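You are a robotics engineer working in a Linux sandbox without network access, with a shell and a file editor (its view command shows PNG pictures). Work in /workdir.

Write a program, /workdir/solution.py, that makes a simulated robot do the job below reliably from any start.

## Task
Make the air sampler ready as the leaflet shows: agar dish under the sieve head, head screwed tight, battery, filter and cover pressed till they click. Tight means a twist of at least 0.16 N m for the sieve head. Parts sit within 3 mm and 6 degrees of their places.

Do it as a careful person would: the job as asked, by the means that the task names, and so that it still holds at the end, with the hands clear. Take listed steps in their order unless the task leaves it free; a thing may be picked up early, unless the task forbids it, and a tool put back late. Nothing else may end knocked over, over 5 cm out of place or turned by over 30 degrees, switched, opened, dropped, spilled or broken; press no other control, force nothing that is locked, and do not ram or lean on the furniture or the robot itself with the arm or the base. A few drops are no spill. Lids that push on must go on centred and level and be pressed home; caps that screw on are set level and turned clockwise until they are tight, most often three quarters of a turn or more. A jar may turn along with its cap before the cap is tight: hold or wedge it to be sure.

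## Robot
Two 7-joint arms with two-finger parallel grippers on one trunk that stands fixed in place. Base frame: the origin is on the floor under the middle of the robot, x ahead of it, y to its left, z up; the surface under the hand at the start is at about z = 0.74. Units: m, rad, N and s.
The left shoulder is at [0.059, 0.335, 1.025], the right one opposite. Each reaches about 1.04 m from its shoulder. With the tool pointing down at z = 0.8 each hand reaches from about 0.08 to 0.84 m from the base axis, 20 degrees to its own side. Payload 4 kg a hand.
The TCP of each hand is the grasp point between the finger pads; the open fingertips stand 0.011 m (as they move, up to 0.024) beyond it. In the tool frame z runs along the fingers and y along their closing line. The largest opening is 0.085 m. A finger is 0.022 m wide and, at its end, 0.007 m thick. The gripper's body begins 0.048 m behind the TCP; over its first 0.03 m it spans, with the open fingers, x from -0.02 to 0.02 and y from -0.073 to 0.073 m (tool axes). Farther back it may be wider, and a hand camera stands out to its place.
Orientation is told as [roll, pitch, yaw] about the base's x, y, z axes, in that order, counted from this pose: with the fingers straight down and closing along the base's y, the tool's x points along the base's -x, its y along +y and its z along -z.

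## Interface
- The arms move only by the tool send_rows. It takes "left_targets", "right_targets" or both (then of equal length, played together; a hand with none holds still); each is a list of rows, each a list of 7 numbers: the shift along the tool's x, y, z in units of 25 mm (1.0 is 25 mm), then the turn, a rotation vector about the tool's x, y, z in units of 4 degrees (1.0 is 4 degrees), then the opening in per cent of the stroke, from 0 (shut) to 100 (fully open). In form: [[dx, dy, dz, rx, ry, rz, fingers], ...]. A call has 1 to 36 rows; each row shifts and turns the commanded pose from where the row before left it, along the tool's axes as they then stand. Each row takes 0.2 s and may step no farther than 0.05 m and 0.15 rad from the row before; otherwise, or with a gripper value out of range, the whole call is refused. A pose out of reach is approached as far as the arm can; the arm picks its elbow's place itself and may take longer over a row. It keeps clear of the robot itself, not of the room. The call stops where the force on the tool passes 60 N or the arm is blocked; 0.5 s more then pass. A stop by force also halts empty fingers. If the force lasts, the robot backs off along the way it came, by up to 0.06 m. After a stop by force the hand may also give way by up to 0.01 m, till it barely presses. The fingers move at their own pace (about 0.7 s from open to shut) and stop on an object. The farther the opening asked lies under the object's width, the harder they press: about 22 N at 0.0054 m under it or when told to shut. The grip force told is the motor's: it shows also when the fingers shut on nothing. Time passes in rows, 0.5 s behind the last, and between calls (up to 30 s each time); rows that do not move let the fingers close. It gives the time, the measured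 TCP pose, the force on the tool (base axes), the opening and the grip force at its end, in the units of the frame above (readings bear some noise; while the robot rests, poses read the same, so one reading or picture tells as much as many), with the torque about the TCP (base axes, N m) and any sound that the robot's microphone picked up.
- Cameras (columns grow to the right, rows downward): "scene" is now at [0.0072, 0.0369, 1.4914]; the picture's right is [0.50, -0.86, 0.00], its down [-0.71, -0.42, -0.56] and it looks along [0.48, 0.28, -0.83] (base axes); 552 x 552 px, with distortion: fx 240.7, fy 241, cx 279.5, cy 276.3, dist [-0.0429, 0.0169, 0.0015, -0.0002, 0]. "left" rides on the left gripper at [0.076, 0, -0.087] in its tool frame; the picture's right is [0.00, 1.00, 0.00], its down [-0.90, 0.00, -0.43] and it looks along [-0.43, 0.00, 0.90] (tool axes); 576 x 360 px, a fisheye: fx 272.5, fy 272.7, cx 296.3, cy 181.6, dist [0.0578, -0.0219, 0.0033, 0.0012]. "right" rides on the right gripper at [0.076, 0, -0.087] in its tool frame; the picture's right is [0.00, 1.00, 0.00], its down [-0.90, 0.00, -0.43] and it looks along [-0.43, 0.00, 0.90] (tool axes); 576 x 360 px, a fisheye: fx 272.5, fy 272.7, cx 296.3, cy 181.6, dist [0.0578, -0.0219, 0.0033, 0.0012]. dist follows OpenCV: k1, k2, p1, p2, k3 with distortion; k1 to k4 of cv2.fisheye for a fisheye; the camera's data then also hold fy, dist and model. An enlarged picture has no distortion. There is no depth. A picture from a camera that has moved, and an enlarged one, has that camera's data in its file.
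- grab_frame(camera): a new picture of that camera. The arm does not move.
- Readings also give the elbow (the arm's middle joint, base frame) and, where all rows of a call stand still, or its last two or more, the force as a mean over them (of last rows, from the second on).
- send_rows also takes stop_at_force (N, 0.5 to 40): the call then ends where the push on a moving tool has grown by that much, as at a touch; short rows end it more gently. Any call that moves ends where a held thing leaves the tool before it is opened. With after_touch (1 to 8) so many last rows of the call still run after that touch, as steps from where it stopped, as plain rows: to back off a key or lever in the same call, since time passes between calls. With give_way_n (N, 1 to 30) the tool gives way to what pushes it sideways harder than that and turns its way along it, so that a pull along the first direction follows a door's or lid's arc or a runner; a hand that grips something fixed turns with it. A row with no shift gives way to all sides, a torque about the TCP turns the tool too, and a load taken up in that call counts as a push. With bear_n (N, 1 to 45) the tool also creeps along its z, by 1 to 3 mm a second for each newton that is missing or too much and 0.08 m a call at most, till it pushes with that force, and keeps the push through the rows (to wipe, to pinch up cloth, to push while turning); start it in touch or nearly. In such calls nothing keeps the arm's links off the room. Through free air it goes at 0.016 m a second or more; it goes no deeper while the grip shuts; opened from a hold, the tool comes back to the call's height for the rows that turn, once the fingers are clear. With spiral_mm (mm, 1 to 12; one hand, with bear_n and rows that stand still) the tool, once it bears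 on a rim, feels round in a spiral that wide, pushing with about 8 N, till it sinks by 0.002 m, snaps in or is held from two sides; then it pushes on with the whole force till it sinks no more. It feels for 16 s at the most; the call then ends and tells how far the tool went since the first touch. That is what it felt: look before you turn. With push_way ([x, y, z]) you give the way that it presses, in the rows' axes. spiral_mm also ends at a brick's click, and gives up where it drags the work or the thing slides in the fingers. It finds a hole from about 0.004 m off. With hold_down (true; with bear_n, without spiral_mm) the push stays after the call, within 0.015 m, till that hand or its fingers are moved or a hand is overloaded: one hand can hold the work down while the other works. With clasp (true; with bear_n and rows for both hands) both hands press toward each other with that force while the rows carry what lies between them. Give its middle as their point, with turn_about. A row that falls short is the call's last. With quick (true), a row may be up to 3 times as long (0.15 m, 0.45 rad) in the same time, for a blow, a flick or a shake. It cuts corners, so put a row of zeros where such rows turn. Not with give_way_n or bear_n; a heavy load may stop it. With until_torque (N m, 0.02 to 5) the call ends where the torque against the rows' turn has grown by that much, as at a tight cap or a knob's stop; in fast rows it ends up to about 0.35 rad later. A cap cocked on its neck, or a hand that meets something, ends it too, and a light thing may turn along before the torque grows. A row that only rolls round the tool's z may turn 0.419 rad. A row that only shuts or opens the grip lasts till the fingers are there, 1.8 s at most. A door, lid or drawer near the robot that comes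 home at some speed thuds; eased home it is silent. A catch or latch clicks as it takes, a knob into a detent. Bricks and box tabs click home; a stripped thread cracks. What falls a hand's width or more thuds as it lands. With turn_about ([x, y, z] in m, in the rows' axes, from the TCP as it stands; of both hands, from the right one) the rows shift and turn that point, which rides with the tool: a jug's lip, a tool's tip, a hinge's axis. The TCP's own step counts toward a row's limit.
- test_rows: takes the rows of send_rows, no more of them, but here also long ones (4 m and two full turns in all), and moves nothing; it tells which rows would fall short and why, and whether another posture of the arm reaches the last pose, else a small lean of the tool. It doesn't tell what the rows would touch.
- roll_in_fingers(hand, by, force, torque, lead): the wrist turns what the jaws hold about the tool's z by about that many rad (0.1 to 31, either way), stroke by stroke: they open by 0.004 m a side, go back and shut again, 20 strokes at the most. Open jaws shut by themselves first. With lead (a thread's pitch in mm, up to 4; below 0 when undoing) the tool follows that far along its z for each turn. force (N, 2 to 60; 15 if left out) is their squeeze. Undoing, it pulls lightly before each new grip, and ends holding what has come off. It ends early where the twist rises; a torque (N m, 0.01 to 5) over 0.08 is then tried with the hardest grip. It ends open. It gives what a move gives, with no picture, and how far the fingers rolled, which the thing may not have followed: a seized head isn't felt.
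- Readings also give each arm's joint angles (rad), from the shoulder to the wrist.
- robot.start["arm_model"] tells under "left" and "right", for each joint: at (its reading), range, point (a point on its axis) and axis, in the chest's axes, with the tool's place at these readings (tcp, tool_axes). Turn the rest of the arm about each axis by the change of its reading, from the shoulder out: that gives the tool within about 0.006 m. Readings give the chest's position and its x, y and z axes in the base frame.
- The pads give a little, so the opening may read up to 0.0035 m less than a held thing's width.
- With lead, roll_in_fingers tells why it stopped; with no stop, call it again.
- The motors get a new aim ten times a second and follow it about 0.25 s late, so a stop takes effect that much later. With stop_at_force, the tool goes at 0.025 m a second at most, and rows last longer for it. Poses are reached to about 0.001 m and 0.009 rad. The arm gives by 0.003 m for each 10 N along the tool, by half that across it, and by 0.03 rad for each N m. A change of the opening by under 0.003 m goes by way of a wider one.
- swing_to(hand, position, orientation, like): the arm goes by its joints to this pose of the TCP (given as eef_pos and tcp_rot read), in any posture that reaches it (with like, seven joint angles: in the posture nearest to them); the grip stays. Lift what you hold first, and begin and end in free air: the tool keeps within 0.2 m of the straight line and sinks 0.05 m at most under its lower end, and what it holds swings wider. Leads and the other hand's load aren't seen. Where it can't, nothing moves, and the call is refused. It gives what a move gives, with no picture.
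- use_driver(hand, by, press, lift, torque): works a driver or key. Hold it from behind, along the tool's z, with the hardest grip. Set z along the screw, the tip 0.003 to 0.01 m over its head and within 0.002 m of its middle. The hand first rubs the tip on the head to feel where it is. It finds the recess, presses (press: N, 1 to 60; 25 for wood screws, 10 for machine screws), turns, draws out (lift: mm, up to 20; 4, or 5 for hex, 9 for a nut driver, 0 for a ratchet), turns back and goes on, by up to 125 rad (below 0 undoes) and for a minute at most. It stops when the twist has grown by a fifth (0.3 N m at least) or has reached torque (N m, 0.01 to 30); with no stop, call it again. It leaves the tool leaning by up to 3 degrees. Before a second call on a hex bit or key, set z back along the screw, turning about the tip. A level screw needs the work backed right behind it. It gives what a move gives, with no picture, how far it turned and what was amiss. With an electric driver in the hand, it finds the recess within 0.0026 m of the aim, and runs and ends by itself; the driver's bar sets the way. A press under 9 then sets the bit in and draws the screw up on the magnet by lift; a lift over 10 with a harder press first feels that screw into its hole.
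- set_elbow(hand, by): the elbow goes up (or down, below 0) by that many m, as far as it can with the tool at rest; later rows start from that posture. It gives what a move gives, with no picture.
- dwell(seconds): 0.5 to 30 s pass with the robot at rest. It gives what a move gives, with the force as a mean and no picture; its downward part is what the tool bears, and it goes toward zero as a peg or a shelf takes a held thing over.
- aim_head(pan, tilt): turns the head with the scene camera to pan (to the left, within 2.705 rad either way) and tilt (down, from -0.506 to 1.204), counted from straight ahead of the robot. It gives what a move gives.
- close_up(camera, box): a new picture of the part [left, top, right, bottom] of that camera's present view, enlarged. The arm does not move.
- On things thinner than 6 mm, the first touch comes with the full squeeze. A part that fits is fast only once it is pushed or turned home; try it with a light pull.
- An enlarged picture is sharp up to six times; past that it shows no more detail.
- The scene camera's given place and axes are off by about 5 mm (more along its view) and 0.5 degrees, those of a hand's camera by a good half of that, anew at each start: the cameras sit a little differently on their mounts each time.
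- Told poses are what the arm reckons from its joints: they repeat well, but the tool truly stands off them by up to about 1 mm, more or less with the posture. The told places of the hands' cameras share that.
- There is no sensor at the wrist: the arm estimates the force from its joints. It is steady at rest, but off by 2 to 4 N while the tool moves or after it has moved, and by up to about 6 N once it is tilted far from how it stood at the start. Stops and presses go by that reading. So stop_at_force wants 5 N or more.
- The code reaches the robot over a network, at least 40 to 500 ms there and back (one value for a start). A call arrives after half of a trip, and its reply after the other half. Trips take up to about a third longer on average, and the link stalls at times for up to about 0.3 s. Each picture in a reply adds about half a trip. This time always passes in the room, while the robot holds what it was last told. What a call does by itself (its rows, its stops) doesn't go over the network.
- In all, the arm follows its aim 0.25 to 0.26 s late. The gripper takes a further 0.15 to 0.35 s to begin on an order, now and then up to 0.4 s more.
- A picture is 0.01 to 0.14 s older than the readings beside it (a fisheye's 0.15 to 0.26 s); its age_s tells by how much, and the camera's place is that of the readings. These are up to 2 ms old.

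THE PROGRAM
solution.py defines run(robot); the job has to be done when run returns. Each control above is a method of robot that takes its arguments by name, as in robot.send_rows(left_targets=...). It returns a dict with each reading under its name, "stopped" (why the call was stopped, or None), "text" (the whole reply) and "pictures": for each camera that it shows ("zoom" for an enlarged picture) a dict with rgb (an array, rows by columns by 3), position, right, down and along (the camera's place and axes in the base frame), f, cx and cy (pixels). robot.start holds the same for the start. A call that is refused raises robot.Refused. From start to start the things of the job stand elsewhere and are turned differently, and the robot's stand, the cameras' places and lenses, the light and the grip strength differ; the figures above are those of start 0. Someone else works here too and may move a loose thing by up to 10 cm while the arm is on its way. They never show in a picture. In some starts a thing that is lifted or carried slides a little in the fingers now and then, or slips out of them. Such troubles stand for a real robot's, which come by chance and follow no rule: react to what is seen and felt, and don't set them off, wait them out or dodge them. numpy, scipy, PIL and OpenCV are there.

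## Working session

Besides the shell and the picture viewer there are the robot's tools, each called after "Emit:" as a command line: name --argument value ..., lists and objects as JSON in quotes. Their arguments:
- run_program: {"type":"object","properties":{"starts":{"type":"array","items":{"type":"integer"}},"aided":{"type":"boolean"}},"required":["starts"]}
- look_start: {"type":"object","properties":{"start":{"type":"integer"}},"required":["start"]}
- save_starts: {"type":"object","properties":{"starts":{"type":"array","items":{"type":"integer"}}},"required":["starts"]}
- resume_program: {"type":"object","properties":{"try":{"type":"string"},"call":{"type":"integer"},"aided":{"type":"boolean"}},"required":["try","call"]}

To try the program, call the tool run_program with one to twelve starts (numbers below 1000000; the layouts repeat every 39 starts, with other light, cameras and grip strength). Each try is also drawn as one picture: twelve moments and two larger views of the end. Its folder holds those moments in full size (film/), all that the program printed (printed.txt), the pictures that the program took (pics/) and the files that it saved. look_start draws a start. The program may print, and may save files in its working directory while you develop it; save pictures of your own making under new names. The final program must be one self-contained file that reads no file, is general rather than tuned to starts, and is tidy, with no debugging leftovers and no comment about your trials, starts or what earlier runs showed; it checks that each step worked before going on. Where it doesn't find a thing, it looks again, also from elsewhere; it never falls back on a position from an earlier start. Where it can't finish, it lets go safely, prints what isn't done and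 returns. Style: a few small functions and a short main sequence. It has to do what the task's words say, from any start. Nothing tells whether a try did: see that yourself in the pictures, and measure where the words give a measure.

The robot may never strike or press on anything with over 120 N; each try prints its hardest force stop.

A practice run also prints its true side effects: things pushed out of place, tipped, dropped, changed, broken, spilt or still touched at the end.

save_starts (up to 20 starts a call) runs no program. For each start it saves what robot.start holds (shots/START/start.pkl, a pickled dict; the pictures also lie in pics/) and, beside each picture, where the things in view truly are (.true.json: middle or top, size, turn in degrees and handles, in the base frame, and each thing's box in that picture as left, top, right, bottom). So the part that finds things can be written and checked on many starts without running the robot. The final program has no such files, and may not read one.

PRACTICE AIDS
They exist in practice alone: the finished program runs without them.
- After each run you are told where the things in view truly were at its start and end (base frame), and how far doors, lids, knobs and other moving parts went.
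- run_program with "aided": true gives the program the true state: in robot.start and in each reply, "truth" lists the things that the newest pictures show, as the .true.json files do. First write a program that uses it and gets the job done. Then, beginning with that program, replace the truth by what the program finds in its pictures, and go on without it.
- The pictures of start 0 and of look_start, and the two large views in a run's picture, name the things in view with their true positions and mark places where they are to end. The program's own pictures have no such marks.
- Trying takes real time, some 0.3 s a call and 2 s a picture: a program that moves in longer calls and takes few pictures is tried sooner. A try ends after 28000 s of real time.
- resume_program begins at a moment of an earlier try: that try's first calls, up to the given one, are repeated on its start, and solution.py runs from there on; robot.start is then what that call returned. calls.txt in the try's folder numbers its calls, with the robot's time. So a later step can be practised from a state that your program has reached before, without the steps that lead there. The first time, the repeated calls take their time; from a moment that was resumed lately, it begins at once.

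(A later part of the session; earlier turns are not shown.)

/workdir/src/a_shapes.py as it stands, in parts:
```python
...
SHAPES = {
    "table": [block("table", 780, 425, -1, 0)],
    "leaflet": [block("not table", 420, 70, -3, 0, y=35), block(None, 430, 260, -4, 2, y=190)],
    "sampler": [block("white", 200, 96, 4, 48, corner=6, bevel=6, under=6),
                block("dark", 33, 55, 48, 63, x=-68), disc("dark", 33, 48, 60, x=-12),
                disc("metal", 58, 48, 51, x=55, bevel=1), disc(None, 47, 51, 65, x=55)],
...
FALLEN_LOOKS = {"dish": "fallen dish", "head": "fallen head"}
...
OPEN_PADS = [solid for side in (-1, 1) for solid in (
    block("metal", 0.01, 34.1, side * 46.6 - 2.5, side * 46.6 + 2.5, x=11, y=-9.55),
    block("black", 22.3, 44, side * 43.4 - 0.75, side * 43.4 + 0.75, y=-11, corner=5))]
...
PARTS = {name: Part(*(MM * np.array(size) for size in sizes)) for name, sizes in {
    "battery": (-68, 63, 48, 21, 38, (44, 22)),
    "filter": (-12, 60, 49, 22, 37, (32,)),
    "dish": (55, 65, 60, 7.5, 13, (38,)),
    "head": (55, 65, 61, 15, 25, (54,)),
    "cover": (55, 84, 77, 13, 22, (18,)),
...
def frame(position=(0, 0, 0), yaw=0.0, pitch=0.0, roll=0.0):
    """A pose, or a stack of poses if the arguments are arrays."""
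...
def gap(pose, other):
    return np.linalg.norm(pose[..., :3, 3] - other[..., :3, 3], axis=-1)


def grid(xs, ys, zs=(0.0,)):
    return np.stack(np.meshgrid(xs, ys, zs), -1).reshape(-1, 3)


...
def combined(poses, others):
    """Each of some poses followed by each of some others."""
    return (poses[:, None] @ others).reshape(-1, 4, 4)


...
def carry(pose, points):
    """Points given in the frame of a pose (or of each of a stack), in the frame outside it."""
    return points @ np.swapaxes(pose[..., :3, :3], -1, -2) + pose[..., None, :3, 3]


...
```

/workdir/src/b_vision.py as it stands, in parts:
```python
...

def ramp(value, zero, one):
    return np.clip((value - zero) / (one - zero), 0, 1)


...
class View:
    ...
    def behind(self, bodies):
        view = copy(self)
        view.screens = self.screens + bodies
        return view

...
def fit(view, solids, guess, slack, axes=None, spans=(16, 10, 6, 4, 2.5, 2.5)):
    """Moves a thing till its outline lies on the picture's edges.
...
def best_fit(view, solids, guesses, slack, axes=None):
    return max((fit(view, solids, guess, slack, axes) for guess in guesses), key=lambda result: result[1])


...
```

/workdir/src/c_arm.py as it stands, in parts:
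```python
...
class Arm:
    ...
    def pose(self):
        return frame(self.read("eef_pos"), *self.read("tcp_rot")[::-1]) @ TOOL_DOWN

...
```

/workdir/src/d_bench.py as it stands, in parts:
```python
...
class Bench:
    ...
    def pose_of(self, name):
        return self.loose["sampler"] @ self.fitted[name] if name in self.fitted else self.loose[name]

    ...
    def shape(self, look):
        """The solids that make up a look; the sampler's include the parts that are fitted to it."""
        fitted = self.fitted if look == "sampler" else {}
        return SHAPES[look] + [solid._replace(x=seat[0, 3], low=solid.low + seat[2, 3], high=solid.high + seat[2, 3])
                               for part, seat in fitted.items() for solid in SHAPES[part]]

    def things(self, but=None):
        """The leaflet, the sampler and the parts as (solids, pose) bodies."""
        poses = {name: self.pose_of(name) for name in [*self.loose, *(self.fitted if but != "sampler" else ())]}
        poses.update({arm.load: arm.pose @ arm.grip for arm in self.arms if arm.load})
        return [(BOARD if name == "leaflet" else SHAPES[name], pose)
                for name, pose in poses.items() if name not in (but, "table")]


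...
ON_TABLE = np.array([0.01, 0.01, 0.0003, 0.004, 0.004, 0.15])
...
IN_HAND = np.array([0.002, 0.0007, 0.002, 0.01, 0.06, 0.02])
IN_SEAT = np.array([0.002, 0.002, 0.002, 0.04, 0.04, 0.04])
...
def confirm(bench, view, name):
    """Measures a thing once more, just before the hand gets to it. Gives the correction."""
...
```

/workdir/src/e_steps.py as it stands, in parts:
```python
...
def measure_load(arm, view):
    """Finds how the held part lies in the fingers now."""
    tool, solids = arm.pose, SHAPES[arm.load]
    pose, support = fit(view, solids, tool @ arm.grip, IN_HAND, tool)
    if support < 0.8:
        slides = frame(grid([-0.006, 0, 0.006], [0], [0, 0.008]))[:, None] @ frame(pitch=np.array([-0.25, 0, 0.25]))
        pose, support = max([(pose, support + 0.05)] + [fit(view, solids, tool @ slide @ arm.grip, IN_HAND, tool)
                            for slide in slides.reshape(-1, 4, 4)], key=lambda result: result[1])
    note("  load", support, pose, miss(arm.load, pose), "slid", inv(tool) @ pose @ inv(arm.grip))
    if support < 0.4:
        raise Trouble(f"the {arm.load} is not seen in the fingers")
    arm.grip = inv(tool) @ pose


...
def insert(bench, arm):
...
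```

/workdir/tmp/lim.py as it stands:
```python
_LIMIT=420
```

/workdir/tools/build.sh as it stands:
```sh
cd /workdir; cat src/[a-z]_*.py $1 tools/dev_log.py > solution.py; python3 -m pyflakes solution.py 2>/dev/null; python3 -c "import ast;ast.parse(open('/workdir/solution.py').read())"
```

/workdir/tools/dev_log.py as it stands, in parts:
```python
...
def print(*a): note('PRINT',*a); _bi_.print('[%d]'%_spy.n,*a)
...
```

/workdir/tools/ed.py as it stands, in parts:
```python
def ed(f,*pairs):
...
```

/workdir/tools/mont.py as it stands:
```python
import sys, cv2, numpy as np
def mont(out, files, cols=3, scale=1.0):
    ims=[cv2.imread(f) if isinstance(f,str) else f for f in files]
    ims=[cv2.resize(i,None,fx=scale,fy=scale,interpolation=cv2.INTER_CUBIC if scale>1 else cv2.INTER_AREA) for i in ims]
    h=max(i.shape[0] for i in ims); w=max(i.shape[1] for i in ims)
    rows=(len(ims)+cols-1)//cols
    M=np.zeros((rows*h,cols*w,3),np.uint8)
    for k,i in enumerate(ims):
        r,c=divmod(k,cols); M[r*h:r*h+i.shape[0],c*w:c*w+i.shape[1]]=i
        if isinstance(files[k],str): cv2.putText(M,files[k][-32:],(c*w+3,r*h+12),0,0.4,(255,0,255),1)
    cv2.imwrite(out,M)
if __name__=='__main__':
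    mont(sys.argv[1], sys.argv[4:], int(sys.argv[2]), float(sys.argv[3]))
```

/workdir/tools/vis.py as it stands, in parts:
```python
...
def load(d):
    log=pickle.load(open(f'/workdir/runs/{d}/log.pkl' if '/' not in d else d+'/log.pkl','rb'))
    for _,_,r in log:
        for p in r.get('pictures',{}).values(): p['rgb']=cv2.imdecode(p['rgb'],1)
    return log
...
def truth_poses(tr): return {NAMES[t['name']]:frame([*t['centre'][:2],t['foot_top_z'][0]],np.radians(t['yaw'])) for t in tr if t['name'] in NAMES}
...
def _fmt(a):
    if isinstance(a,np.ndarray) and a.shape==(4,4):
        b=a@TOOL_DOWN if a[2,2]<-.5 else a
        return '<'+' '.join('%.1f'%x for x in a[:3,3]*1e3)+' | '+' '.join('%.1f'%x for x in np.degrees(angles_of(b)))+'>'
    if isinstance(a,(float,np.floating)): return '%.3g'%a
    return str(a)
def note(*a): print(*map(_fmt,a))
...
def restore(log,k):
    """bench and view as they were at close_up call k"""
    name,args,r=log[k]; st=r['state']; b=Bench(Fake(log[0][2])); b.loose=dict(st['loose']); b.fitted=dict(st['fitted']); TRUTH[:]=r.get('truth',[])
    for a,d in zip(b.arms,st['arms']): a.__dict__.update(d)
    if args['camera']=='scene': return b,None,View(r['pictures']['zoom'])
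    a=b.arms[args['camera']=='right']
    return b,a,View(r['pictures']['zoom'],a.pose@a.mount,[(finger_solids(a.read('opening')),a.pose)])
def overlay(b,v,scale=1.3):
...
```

View /workdir/runs/023_start40/film.png

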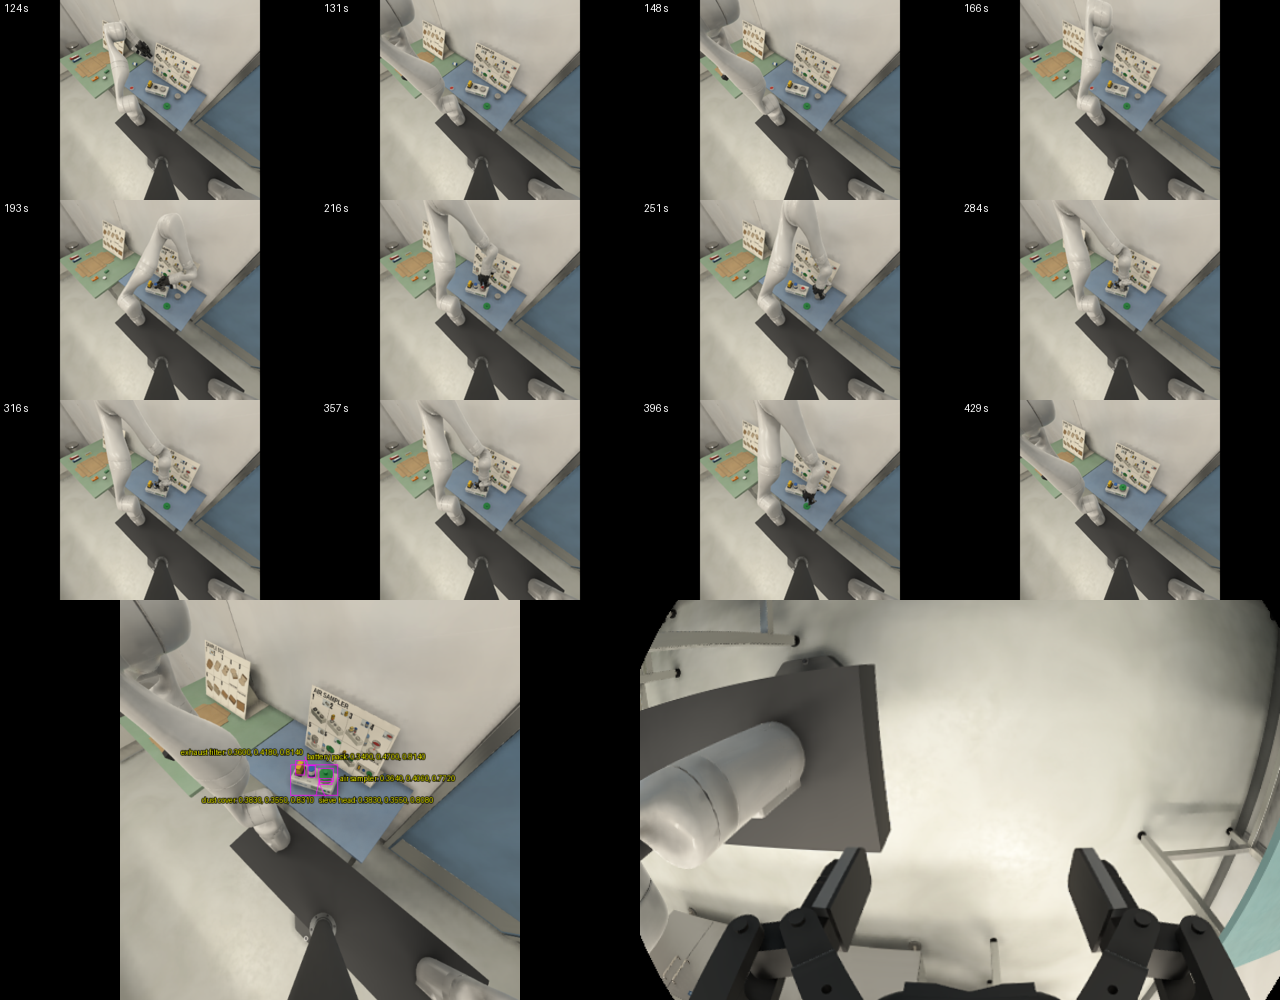

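```bash
cd /workdir && grep -v "   step\|travel" runs/023_start40/notes.txt | cut -c1-220 | sed -n 66,140p; ls runs/023_start40/pics | head -50; cat tools/vis.py | head -80
```

```text
[51 216]   load 0.895 <384.2 354.9 811.6 | 0.9 -0.3 0.2> MISS [ 0.2 -0.1  1.1] tilt 0 slid <0.1 -0.0 -0.1 | 0.0 0.0 -0.0>
[51 216]   local sampler 0.4574 <362.7 407.3 740.3 | -71.1 0.1 0.1> MISS [-1.3  1.3  0.8] tilt 0
[51 216] plan put the dish in 1.153 left <382.2 354.6 831.9 | 169.1 -7.8 -0.6>
[51 216] correction [ -3.66   0.3  -11.31]
[52 220]    .. send_rows {'stop_at_force': 7} stopped in row 8 (left hand): the force on the tool changed by as much as was asked; the commanded pose now li None [0.6, -2.1, 2.1] [0.4, -2.2, 0.4]
[52 220] down 0.06482 [ 0.04 -0.2  -4.81] [ 0.6 -2.1  2.1]
[53 234]    .. send_rows {'bear_n': 8, 'spiral_mm': 3, 'push_way': [0.14449242971052637, 0.009894894141897554, 0.9894564309893938]} stopped in row 3 (left hand): it sank and bears again, or is held from two sides; the co
[53 234] spiral 0.06248 [-5.66  0.8  -2.41] [-1.5 -1.3  1. ]
[56 237]   local sampler 0.7448 <364.8 406.2 740.5 | -68.9 0.1 0.1> MISS [0.8 0.1 1. ] tilt 0
[56 237]   inspect dish True 0.8039 <-0.0 -0.2 0.6 | -0.0 0.4 -1.2> MISS [ 0.5 -0.3  1.6] tilt 0
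[56 237] plan take the head 0.1265 left <426.0 217.9 775.4 | 160.2 0.0 0.0> 0.054
[58 242]   local leaflet 1 <506.1 392.2 740.0 | -90.7 0.0 68.0> 
[58 242]   local sampler 0.7336 <364.4 405.5 740.6 | -69.3 0.1 0.1> MISS [ 0.4 -0.6  1.1] tilt 0
[58 242]   local head 0.8115 <425.7 217.9 740.1 | 0.2 0.0 -0.0> MISS [-0.3 -0.1  0.2] tilt 0
[58 242]   local cover 0.9683 <294.7 236.1 740.0 | -0.4 0.0 -0.0> MISS [-0.3  0.1  0.5] tilt 0
[58 242] plan take the head 0.06261 left <425.7 217.9 775.4 | 160.2 -0.0 0.0> 0.054
[60 246]   local head 0.6406 <425.7 218.0 740.1 | 5.5 0.0 -0.0> MISS [-0.3 -0.   0.2] tilt 0
[60 246]   sighting head 0.9943 0.6121 <425.7 218.0 740.0 | 4.8 0.0 0.0> MISS [-0.3 -0.   0.1] tilt 0
[60 246]   sighting fallen head 0.9592 0.6245 <426.8 217.6 772.2 | -3.8 0.0 0.0> MISS [ 0.7 -0.4  0. ] tilt 0
[61 251] at <424.9 218.4 774.9 | 165.4 0.0 0.3> [-0.82  0.42 -0.54]
[62 252] gripped 0.0547 35.5
[63 254] plan put the head in 0.06004 left <383.8 353.9 836.9 | 160.6 0.1 0.1>
[65 255]   local leaflet 1 <506.4 392.2 740.0 | -90.7 0.0 68.0> 
[65 255]   local sampler 0.859 <363.4 406.6 740.6 | -69.2 0.1 0.1> MISS [-0.6  0.6  1.1] tilt 0
[65 255]   local cover 0.9867 <294.1 236.3 740.1 | -0.8 0.0 -0.0> MISS [-0.9  0.3  0.6] tilt 0
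[65 255] plan put the head in 0.03797 left <382.9 355.1 837.0 | 160.7 0.1 0.1>
[66 255]   load 0.6971 <383.5 353.7 870.3 | 0.8 -0.3 0.3> MISS [-0.6  0.6  0.4] tilt 0 slid <0.3 0.0 -0.8 | 0.0 0.2 0.0>
[66 255] plan put the head in 0.04805 left <382.6 355.2 836.2 | 160.7 -0.2 0.1>
[69 261]   load 0.7513 <382.8 354.7 810.8 | 0.9 -0.3 0.3> MISS [ 0.7 -0.4  0.9] tilt 0 slid <0.1 -0.0 -0.1 | -0.0 0.0 0.0>
[69 261]   local sampler 0.7256 <363.9 406.2 740.7 | -69.6 -0.0 0.1> MISS [-0.2  0.1  1.2] tilt 0
[69 261] plan put the head in 0.05344 left <382.5 354.7 836.3 | 160.3 -0.1 0.2>
[69 261] correction [ 0.18  0.01 -9.13]
[70 267]    .. send_rows {'stop_at_force': 7} stopped in row 7 (left hand): the force on the tool changed by as much as was asked; the commanded pose now li None [1.5, -1.4, 1.6] [-0.7, -2.3, -0.6]
[70 267] down 0.06143 [-0.52 -0.09 -0.43] [ 1.5 -1.4  1.6]
[73 269]   local sampler 0.8092 <363.8 406.3 740.7 | -69.2 -0.0 0.0> MISS [-0.2  0.3  1.2] tilt 0
[73 269]   inspect head True 0.7692 <0.1 0.0 0.1 | -0.0 -0.1 -0.1> MISS [ 0.4 -0.1  0.9] tilt 0
[73 269] plan turn the head 1.409 left <384.9 354.7 838.4 | 170.7 -8.0 0.0> <0.8 1.4 36.7 | -120.0 -8.0 0.0> 2.094
[75 271]   local leaflet 1 <507.3 392.2 740.0 | -90.7 0.0 68.0> 
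[75 271]   local sampler 0.864 <364.5 406.0 740.8 | -69.4 -0.0 0.2> MISS [0.4 0.  1.3] tilt 0
[75 271]   local cover 0.9722 <295.0 235.6 740.1 | -0.8 0.0 -0.0> MISS [-0.  -0.4  0.6] tilt 0
[75 271] plan turn the head 1.376 left <385.2 354.2 838.6 | 170.6 -7.8 -0.0> <0.8 1.4 36.7 | -120.0 -8.0 0.0> 2.094
[77 273]   local sampler 0.7133 <364.2 406.1 740.9 | -69.2 -0.0 0.1> MISS [0.2 0.1 1.4] tilt 0
[79 280] gripped 0.0545 34.4
[81 285] stroke 18.85 2.094 twist 0.03 <381.9 353.6 838.1 | 50.9 -8.2 -0.2>
[83 290] gripped 0.0547 33.8
[85 296] stroke 16.76 2.094 twist 0.05 <381.5 352.8 836.7 | 50.6 -8.0 0.1>
[87 301] gripped 0.0547 34.2
[89 306] stroke 14.66 2.094 twist 0.04 <381.1 352.4 834.7 | 51.3 -8.0 -0.2>
[91 311] gripped 0.054 30.0
[93 316] stroke 12.57 2.094 twist 0.11 <381.1 352.9 833.7 | 50.6 -8.2 -0.1>
[95 321] gripped 0.0547 34.2
[97 327] stroke 10.47 2.094 twist 0.09 <381.4 352.9 832.1 | 50.7 -8.3 -0.2>
[99 332] gripped 0.0547 34.1
[101 338] stroke 8.378 2.094 twist -0.03 <381.2 352.9 830.6 | 50.8 -8.1 -0.2>
[103 343] gripped 0.054 30.2
[105 348] stroke 6.283 2.094 twist 0.03 <381.2 352.9 829.4 | 50.6 -8.3 -0.2>
[107 354] gripped 0.0547 34.3
[109 359] stroke 4.189 2.094 twist 0.06 <381.2 352.8 827.7 | 50.8 -8.1 -0.2>
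[111 364] gripped 0.0547 33.9
[113 369] stroke 2.094 1.794 twist 0.25 <381.9 352.1 826.4 | 68.5 -8.1 -0.2>
[115 373] gripped 0.0547 34.2
[121 379] stroke 0.3 0.345 twist 0.4 <385.5 352.9 825.4 | 151.4 -7.9 0.0>
[123 381] gripped 0.0545 29.8
[125 384] stroke 0 0.069 twist 0.83 <386.0 353.6 825.6 | 167.2 -8.0 -0.2>
[128 386]   local sampler 0.7401 <364.3 406.2 740.8 | -69.2 -0.0 0.1> MISS [0.2 0.2 1.3] tilt 0
[128 386]   inspect head True 0.7912 <0.0 -0.1 0.1 | -0.0 -0.0 -0.2> MISS [ 0.7 -0.2  1. ] tilt 0
[128 386] plan take the cover 1.203 left <297.3 235.1 779.0 | 169.2 -8.0 0.0> 0.018
[130 391]   local sampler 0.7926 <364.2 404.5 740.9 | -69.3 -0.2 0.1> MISS [ 0.1 -1.4  1.4] tilt 0
[130 391]   local cover 0.8675 <294.4 234.2 740.1 | -1.0 0.0 -0.0> MISS [-0.6 -1.8  0.6] tilt 0
[130 391] plan take the cover 1.203 left <296.8 233.7 779.0 | 169.0 -8.0 0.0> 0.018
[132 396]   local cover 0.6519 <295.0 236.2 740.1 | 4.2 0.0 -0.0> MISS [-0.   0.2  0.6] tilt 0
[132 396]   sighting cover 0.9712 0.6243 <294.9 236.2 740.1 | -4.3 0.0 0.0> MISS [-0.1  0.2  0.6] tilt 0
[133 400] at <298.5 236.2 778.7 | 174.2 -7.8 -0.4> [ 1.13  0.19 -0.34]
[134 402] gripped 0.0175 31.8
[135 404] plan put the cover in 0.7853 left <386.7 352.6 856.8 | 170.5 -7.6 -0.4>
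079_left.json
079_left.png
080_right.json
080_right.png
081_scene.json
081_scene.png
082_scene.json
082_scene.png
085_zoom.json
085_zoom.png
087_zoom.json
087_zoom.png
091_zoom.json
091_zoom.png
093_zoom.json
093_zoom.png
094_scene.json
094_scene.png
095_zoom.json
095_zoom.png
096_scene.json
096_scene.png
097_zoom.json
097_zoom.png
101_zoom.json
101_zoom.png
104_zoom.json
104_zoom.png
106_zoom.json
106_zoom.png
112_zoom.json
112_zoom.png
113_zoom.json
113_zoom.png
116_zoom.json
116_zoom.png
122_zoom.json
122_zoom.png
124_zoom.json
124_zoom.png
126_zoom.json
126_zoom.png
132_zoom.json
132_zoom.png
133_zoom.json
133_zoom.png
136_zoom.json
136_zoom.png
143_zoom.json
143_zoom.png
import glob, pickle, sys, json
for f in sorted(glob.glob('/workdir/src/[a-z]_*.py')): exec(compile(open(f).read(),f,'exec'))
from mont import mont
np.set_printoptions(precision=2,suppress=True,linewidth=170)
inv=np.linalg.inv
def toolpose(r,side='left'):
    ro,pi,ya=r[side+'_tcp_rot']; return frame(r[side+'_eef_pos'],ya,pi,ro)@TOOL_DOWN
def six(T): return np.r_[T[:3,3]*1e3,np.degrees(Rotation.from_matrix(T[:3,:3]).as_rotvec())]
def draw(view,bodies,scale=2,crop=True,size=None):
    im=cv2.resize(view.picture['rgb'][...,::-1],None,fx=scale,fy=scale,interpolation=cv2.INTER_CUBIC); allp=[]
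    for solids,pose in bodies:
        pts,n,found,merit=match_outline(view,solids,pose,2.5); px=view.project(carry(pose,pts)); allp.append(px)
        e=((px-found)*n).sum(1)
        for p,m,k in zip(px,merit,e):
            cv2.circle(im,tuple(np.round(((p+.5)*scale-.5)*8).astype(int)),8,(0,255,0) if m>.1 and abs(k)<.6 else (0,200,255) if m>.1 else (0,0,255),-1,cv2.LINE_AA,3)
    allp=np.vstack(allp) if allp else []
    if crop and len(allp):
        lo=((allp.min(0)-12)*scale).clip(0).astype(int); hi=((allp.max(0)+12)*scale).astype(int); im=im[lo[1]:hi[1],lo[0]:hi[0]]
    if size: k=size/max(im.shape); im=cv2.resize(im,None,fx=k,fy=k,interpolation=cv2.INTER_AREA if k<1 else cv2.INTER_CUBIC)
    return im
def load(d):
    log=pickle.load(open(f'/workdir/runs/{d}/log.pkl' if '/' not in d else d+'/log.pkl','rb'))
    for _,_,r in log:
        for p in r.get('pictures',{}).values(): p['rgb']=cv2.imdecode(p['rgb'],1)
    return log
NAMES={'air sampler':'sampler','agar dish':'dish','battery pack':'battery','exhaust filter':'filter','sieve head':'head','dust cover':'cover','leaflet':'leaflet'}
def truth_poses(tr): return {NAMES[t['name']]:frame([*t['centre'][:2],t['foot_top_z'][0]],np.radians(t['yaw'])) for t in tr if t['name'] in NAMES}
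def start_truth(s): return truth_poses([t for c in('scene','left','right') for t in json.load(open(f'/workdir/shots/{s}/pics/000_{c}.true.json'))['things']])

def _fmt(a):
    if isinstance(a,np.ndarray) and a.shape==(4,4):
        b=a@TOOL_DOWN if a[2,2]<-.5 else a
        return '<'+' '.join('%.1f'%x for x in a[:3,3]*1e3)+' | '+' '.join('%.1f'%x for x in np.degrees(angles_of(b)))+'>'
    if isinstance(a,(float,np.floating)): return '%.3g'%a
    return str(a)
def note(*a): print(*map(_fmt,a))
class Fake:
    def __init__(s,start): s.start=start

TRUTH=[]
def miss(name,pose):
    if pose is None or name=='leaflet': return ''
    for t in TRUTH:
        if NAMES.get(t['name'])==name:
            h={'sampler':.0325}.get(name,max(s.high for s in SHAPES[name])/2)
            return 'MISS '+str(((pose[:3,3]+h*pose[:3,2]-t['centre'])*1e3).round(1))+' tilt %s'%t['tilt']
    return ''
def restore(log,k):
    """bench and view as they were at close_up call k"""
    name,args,r=log[k]; st=r['state']; b=Bench(Fake(log[0][2])); b.loose=dict(st['loose']); b.fitted=dict(st['fitted']); TRUTH[:]=r.get('truth',[])
    for a,d in zip(b.arms,st['arms']): a.__dict__.update(d)
    if args['camera']=='scene': return b,None,View(r['pictures']['zoom'])
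    a=b.arms[args['camera']=='right']
    return b,a,View(r['pictures']['zoom'],a.pose@a.mount,[(finger_solids(a.read('opening')),a.pose)])
def overlay(b,v,scale=1.3):
    im=cv2.resize(v.picture['rgb'][...,::-1],None,fx=scale,fy=scale,interpolation=cv2.INTER_CUBIC)
    P={n:b.pose_of(n) for n in [*b.loose,*b.fitted] if n!='table'}; P.update({a.load:a.pose@a.grip for a in b.arms if a.load})
    for n,pose in P.items():
        pts,nn,found,merit=match_outline(v.behind(b.things(n)),SHAPES[n],pose,2.5); px=v.project(carry(pose,pts)); e=((px-found)*nn).sum(1)
        for p,m,k in zip(px,merit,e):
            cv2.circle(im,tuple(np.round(((p+.5)*scale-.5)*8).astype(int)),7,(0,255,0) if m>.1 and abs(k)<1.2 else (0,200,255) if m>.1 else (0,0,255),-1,cv2.LINE_AA,3)
    return im
```

```bash
cd /workdir && cat > tmp/v1.py <<'EOF'
import sys; sys.path.insert(0,'tools')
from vis import *
log=load('023_start40')
b,a,v=restore(log,51)
measure_load(a,v)
print(_fmt(b.loose['sampler'])) if 0 else note(b.loose['sampler'])
im1=overlay(b,v,1.2)
vv=v.behind(b.things('sampler'))
for spans in [(16,10,6,4,2.5,2.5),(10,6,4,2.5,2.5),(6,4,2.5,2.5),(2.5,2.5)]:
    note(spans,*fit(vv,b.shape('sampler'),b.loose['sampler'],ON_TABLE,spans=spans))
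confirm(b,v,'sampler')
im2=overlay(b,v,1.2)
cv2.imwrite('tmp/o.png',np.hstack([im1,im2]))
EOF
python3 tmp/v1.py
```

```text
  load 0.895 <384.2 354.9 811.6 | 0.9 -0.3 0.2> MISS [ 0.2 -0.1  1.1] tilt 0 slid <0.1 -0.0 -0.1 | 0.0 0.0 -0.0>
<364.0 406.7 740.4 | -69.1 0.1 0.1>
(16, 10, 6, 4, 2.5, 2.5) <362.7 407.3 740.3 | -71.1 0.1 0.1> 0.457
(10, 6, 4, 2.5, 2.5) <363.5 406.5 740.4 | -70.4 0.1 0.1> 0.656
(6, 4, 2.5, 2.5) <364.2 406.3 740.5 | -69.2 0.2 0.1> 0.752
(2.5, 2.5) <364.2 406.3 740.5 | -69.1 0.1 0.1> 0.742
  local sampler 0.457 <362.7 407.3 740.3 | -71.1 0.1 0.1> MISS [-1.3  1.3  0.8] tilt 0
```

View /workdir/tmp/o.png

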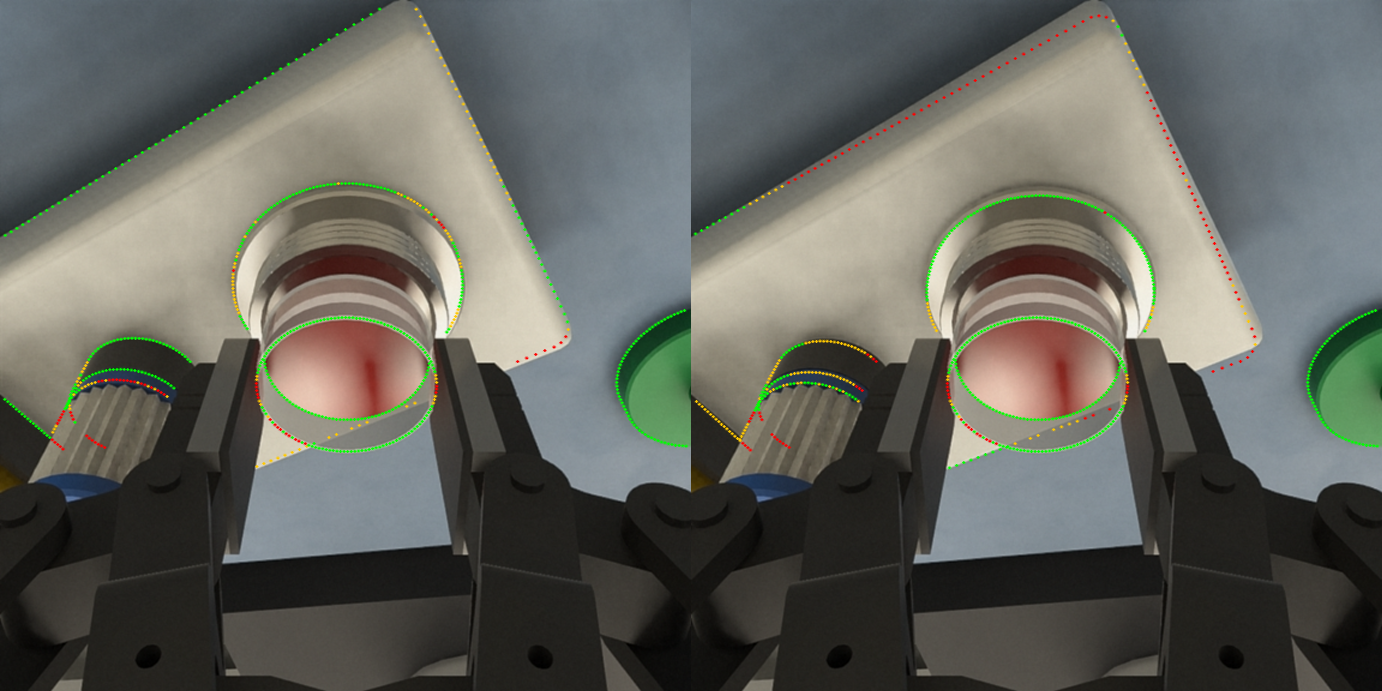

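```bash
cd /workdir && cat tools/ed.py && grep -n "fit(" src/*.py && ls runs | tr '\n' ' '
```

```text
def ed(f,*pairs):
    p='/workdir/src/'+{'a':'a_shapes','b':'b_vision','c':'c_arm','d':'d_bench','e':'e_steps'}[f]+'.py'; s=open(p).read()
    for a,b in zip(pairs[::2],pairs[1::2]):
        if isinstance(a,tuple):
            i=s.index(a[0]); j=s.index(a[1],i) if a[1] else len(s); s=s[:i]+b+s[j:]
        else:
            assert s.count(a)==1,(a,s.count(a)); s=s.replace(a,b)
    open(p,'w').write(s)
src/b_vision.py:134:def fit(view, solids, guess, slack, axes=None, spans=(16, 10, 6, 4, 2.5, 2.5)):
src/b_vision.py:160:def best_fit(view, solids, guesses, slack, axes=None):
src/b_vision.py:161:    return max((fit(view, solids, guess, slack, axes) for guess in guesses), key=lambda result: result[1])
src/c_arm.py:151:            pose, support = best_fit(view, OPEN_PADS, pose @ frame(tries), slack)
src/d_bench.py:211:            pose, support = fit(view, SHAPES["table"], guess, ON_TABLE * [3, 3, 0, 0, 0, 1])
src/d_bench.py:259:        pose, support = fit(view, solids, guess, slack)
src/d_bench.py:281:        pose, support = fit(view, bench.shape(name if standing else FALLEN_LOOKS.get(name, name)), pose, ON_TABLE)
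src/e_steps.py:65:    pose, support = fit(view, solids, tool @ arm.grip, IN_HAND, tool)
src/e_steps.py:68:        pose, support = max([(pose, support + 0.05)] + [fit(view, solids, tool @ slide @ arm.grip, IN_HAND, tool)
src/e_steps.py:179:        pose, support = fit(view.behind(bench.things(name)), SHAPES[name], bench.pose_of(name), IN_SEAT)
001_start0 003_start0 004_start0 005_start0 006_start0 007_start0 008_start1 008_start10 008_start11 008_start13 008_start14 008_start19 008_start4 008_start6 008_start8 008_start9 009_start0 009_start4 010_start0 010_start4 011_start0 011_start1 011_start4 011_start6 012_start10 012_start11 012_start2 012_start3 012_start5 012_start7 012_start8 012_start9 013_start3 014_start3 015_start1 015_start10 015_start2 015_start3 015_start5 015_start7 016_start12 016_start13 016_start14 016_start15 017_start16 017_start17 018_start17 019_start17 020_start17 021_start12 021_start14 021_start15 021_start16 021_start17 021_start18 021_start19 021_start40 021_start46 021_start56 022_start40 023_start40 
```

```bash
cd /workdir && cat > tools/t_refit.py <<'EOF'
import sys; sys.path.insert(0,'tools')
from vis import *
import glob,os
from multiprocessing import Pool
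def one(d):
    log=load(d); out=[]
    for k,(name,args,r) in enumerate(log):
        if name!='close_up' or 'state' not in r or args['camera']=='scene': continue
        b,a,v=restore(log,k)
        tp=truth_poses(r.get('truth',[]))
        for n in ['sampler',*PARTS]:
            if n not in b.loose or n not in tp or b.loose[n][2,2]<.9 or gap(tp[n],b.loose[n])>.015: continue
            vv=v.behind(b.things(n)); res=[]
            for spans in [(16,10,6,4,2.5,2.5),(6,4,2.5,2.5)]:
                p,s=fit(vv,b.shape(n),b.loose[n],ON_TABLE,spans=spans)
                pts=np.array([[-.068,0,.06],[-.012,0,.06],[.055,0,.06]]) if n=='sampler' else np.array([[0,0,.02]])
                e=(carry(p,pts)-carry(tp[n],pts))[:,:2]
                j=np.linalg.norm(carry(p,pts)-a.pose[:3,3],axis=1).argmin()
                res+= [s,np.linalg.norm(e[j])*1e3]
            if max(res[0],res[2])>.38: out.append((d,k,n,a.pose[2,3]<.89,*res))
    return out
runs=[os.path.basename(x) for p in sys.argv[1:] for x in sorted(glob.glob(f'runs/{p}*'))]
with Pool(2) as P: rows=sum(P.map(one,runs),[])
pickle.dump(rows,open('tmp/refit.pkl','wb'))
for n in ['sampler',*PARTS]:
  for low in (False,True):
    A=np.array([r[4:] for r in rows if r[2]==n and r[3]==low])
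    if not len(A): continue
    w=A[A[:,0]>.38,1]; best=np.where(A[:,2]>=A[:,0],A[:,3],A[:,1])
    print(n,low,len(A),'wide',np.percentile(w,[50,95,99,100]),'best',np.percentile(best,[50,95,99,100]))
for r in rows:
    if abs(r[4]-r[6])>.08 and abs(r[5]-r[7])>.8: print(*r[:4],np.round(r[4:],2))
EOF
time python3 tools/t_refit.py 015 021 023 2>&1 | tail -90
```

```text
sampler False 506 wide [0.77 3.1  4.3  5.67] best [0.76 3.05 4.31 5.68]
sampler True 129 wide [ 0.75  2.06  3.24 12.8 ] best [ 0.71  2.04  3.03 12.8 ]
battery False 35 wide [0.74 1.88 2.89 3.31] best [0.74 1.93 2.89 3.31]
battery True 21 wide [0.76 1.45 1.58 1.61] best [0.76 1.44 1.58 1.61]
filter False 71 wide [0.81 2.56 4.9  5.39] best [0.81 2.56 4.91 5.4 ]
filter True 27 wide [0.63 1.35 4.37 5.39] best [0.63 1.35 4.37 5.38]
dish False 139 wide [1.17 4.81 5.91 6.04] best [1.09 4.37 5.41 6.03]
dish True 24 wide [0.68 1.03 1.14 1.18] best [0.68 1.03 1.14 1.18]
head False 188 wide [0.73 4.27 6.94 9.79] best [0.7  4.03 6.93 9.78]
head True 34 wide [0.55 2.37 3.68 3.99] best [0.58 3.34 5.71 6.56]
cover False 241 wide [0.81 2.47 4.22 8.03] best [0.82 2.47 4.22 8.01]
cover True 56 wide [0.58 1.71 4.71 5.05] best [0.57 1.71 4.69 5.05]
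015_start1 17 battery False [0.98 0.78 0.56 3.  ]
015_start1 17 dish False [1.   0.2  0.42 2.56]
015_start2 36 head False [ 0.64  1.73  0.23 10.05]
015_start2 45 head False [ 0.69  1.91  0.37 10.17]
015_start3 55 head False [0.78 0.28 0.32 9.62]
015_start3 145 sampler False [0.82 3.45 1.   0.14]
015_start5 17 sampler False [0.9  0.4  0.68 1.58]
015_start5 17 head False [ 0.58  0.73  0.37 10.59]
015_start5 26 dish False [1.   0.86 0.21 4.13]
015_start7 111 sampler True [0.65 1.58 0.76 0.43]
021_start12 19 sampler False [1.   0.58 0.46 6.25]
021_start12 19 battery False [ 1.    0.83  0.21 11.49]
021_start12 19 filter False [0.82 0.65 0.27 6.05]
021_start12 21 cover False [0.89 0.44 0.16 8.64]
021_start14 19 sampler False [0.99 0.37 0.43 9.28]
021_start14 19 battery False [0.96 0.74 0.33 7.25]
021_start14 19 filter False [ 0.8   0.53  0.39 11.37]
021_start14 29 head False [0.4  4.86 0.77 1.93]
021_start14 37 head False [0.49 4.91 0.78 1.85]
021_start15 19 battery False [0.99 0.48 0.51 6.93]
021_start15 45 head True [0.31 1.24 0.46 2.24]
021_start16 20 dish False [0.73 3.   0.59 2.13]
021_start16 33 dish False [0.68 3.85 1.   0.09]
021_start17 19 battery False [ 0.9   1.39  0.44 10.71]
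021_start17 52 head False [ 0.75  1.26  0.32 10.26]
021_start17 75 sampler True [0.86 0.94 0.6  3.8 ]
021_start17 75 battery True [0.93 1.13 0.3  2.51]
021_start18 19 sampler False [0.97 0.77 0.56 8.55]
021_start18 19 battery False [0.99 0.99 0.73 8.41]
021_start18 19 head False [ 0.46  0.5   0.22 11.13]
021_start18 19 cover False [0.95 1.22 0.32 8.03]
021_start19 19 head False [0.84 0.66 0.25 9.08]
021_start19 21 battery False [0.94 0.6  0.5  4.25]
021_start19 34 head True [0.24 4.1  0.41 6.56]
021_start40 19 battery False [ 0.95  0.87  0.27 10.18]
021_start40 19 dish False [1.   1.52 0.3  8.86]
021_start40 70 head False [0.73 0.65 0.24 7.61]
021_start40 192 dish False [0.56 4.58 0.64 0.79]
021_start40 272 dish False [0.57 5.08 0.66 0.81]
021_start46 25 battery False [0.85 1.33 0.52 5.9 ]
021_start46 32 dish False [0.43 5.96 0.9  1.07]
021_start56 19 sampler False [0.97 0.48 0.39 5.93]
021_start56 19 battery False [0.86 0.74 0.31 8.33]
023_start40 20 dish False [1.   0.99 0.26 8.12]
023_start40 47 head False [0.81 0.12 0.18 4.61]
023_start40 51 sampler True [0.46 3.29 0.75 0.03]
real	4m13.727s
user	7m27.539s
sys	0m1.562s
```

```bash
cd /workdir && python3 - <<'EOF'
import sys; sys.path.insert(0,'tools')
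from ed import ed
ed('b','''def best_fit(view, solids, guesses, slack, axes=None):
    return max((fit(view, solids, guess, slack, axes) for guess in guesses), key=lambda result: result[1])
''','''def best_fit(fits):
    return max(fits, key=lambda result: result[1])


def refit(view, solids, pose, slack, axes=None):
    """Measures a thing anew, both as if it had moved a little and as if it had not."""
    return best_fit(fit(view, solids, pose, slack, axes, spans) for spans in (SPANS, SPANS[2:]))
''','spans=(16, 10, 6, 4, 2.5, 2.5)','spans=SPANS',
'''def ramp(value''','''SPANS = (16, 10, 6, 4, 2.5, 2.5)    # how far off, in pixels, the rounds of a fit look for edges


def ramp(value''')
ed('c','best_fit(view, OPEN_PADS, pose @ frame(tries), slack)','best_fit(fit(view, OPEN_PADS, guess, slack) for guess in pose @ frame(tries))')
ed('d','pose, support = fit(view, bench.shape(name if standing else FALLEN_LOOKS.get(name, name)), pose, ON_TABLE)','pose, support = refit(view, bench.shape(name if standing else FALLEN_LOOKS.get(name, name)), pose, ON_TABLE)')
ed('e','pose, support = fit(view, solids, tool @ arm.grip, IN_HAND, tool)','pose, support = refit(view, solids, tool @ arm.grip, IN_HAND, tool)',
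('        slides = frame(grid([-0.006','    note("  load"'),'''        slides = combined(frame(grid([-0.006, 0, 0.006], [0], [0, 0.008])), frame(pitch=np.array([-0.25, 0, 0.25])))
        pose, support = best_fit([(pose, support + 0.05)]
                                 + [fit(view, solids, guess, IN_HAND, tool) for guess in tool @ slides @ arm.grip])
''','pose, support = fit(view.behind(bench.things(name)), SHAPES[name], bench.pose_of(name), IN_SEAT)','pose, support = refit(view.behind(bench.things(name)), SHAPES[name], bench.pose_of(name), IN_SEAT)')
EOF
sh tools/build.sh tmp/lim.py
```

```text
(no output)
```

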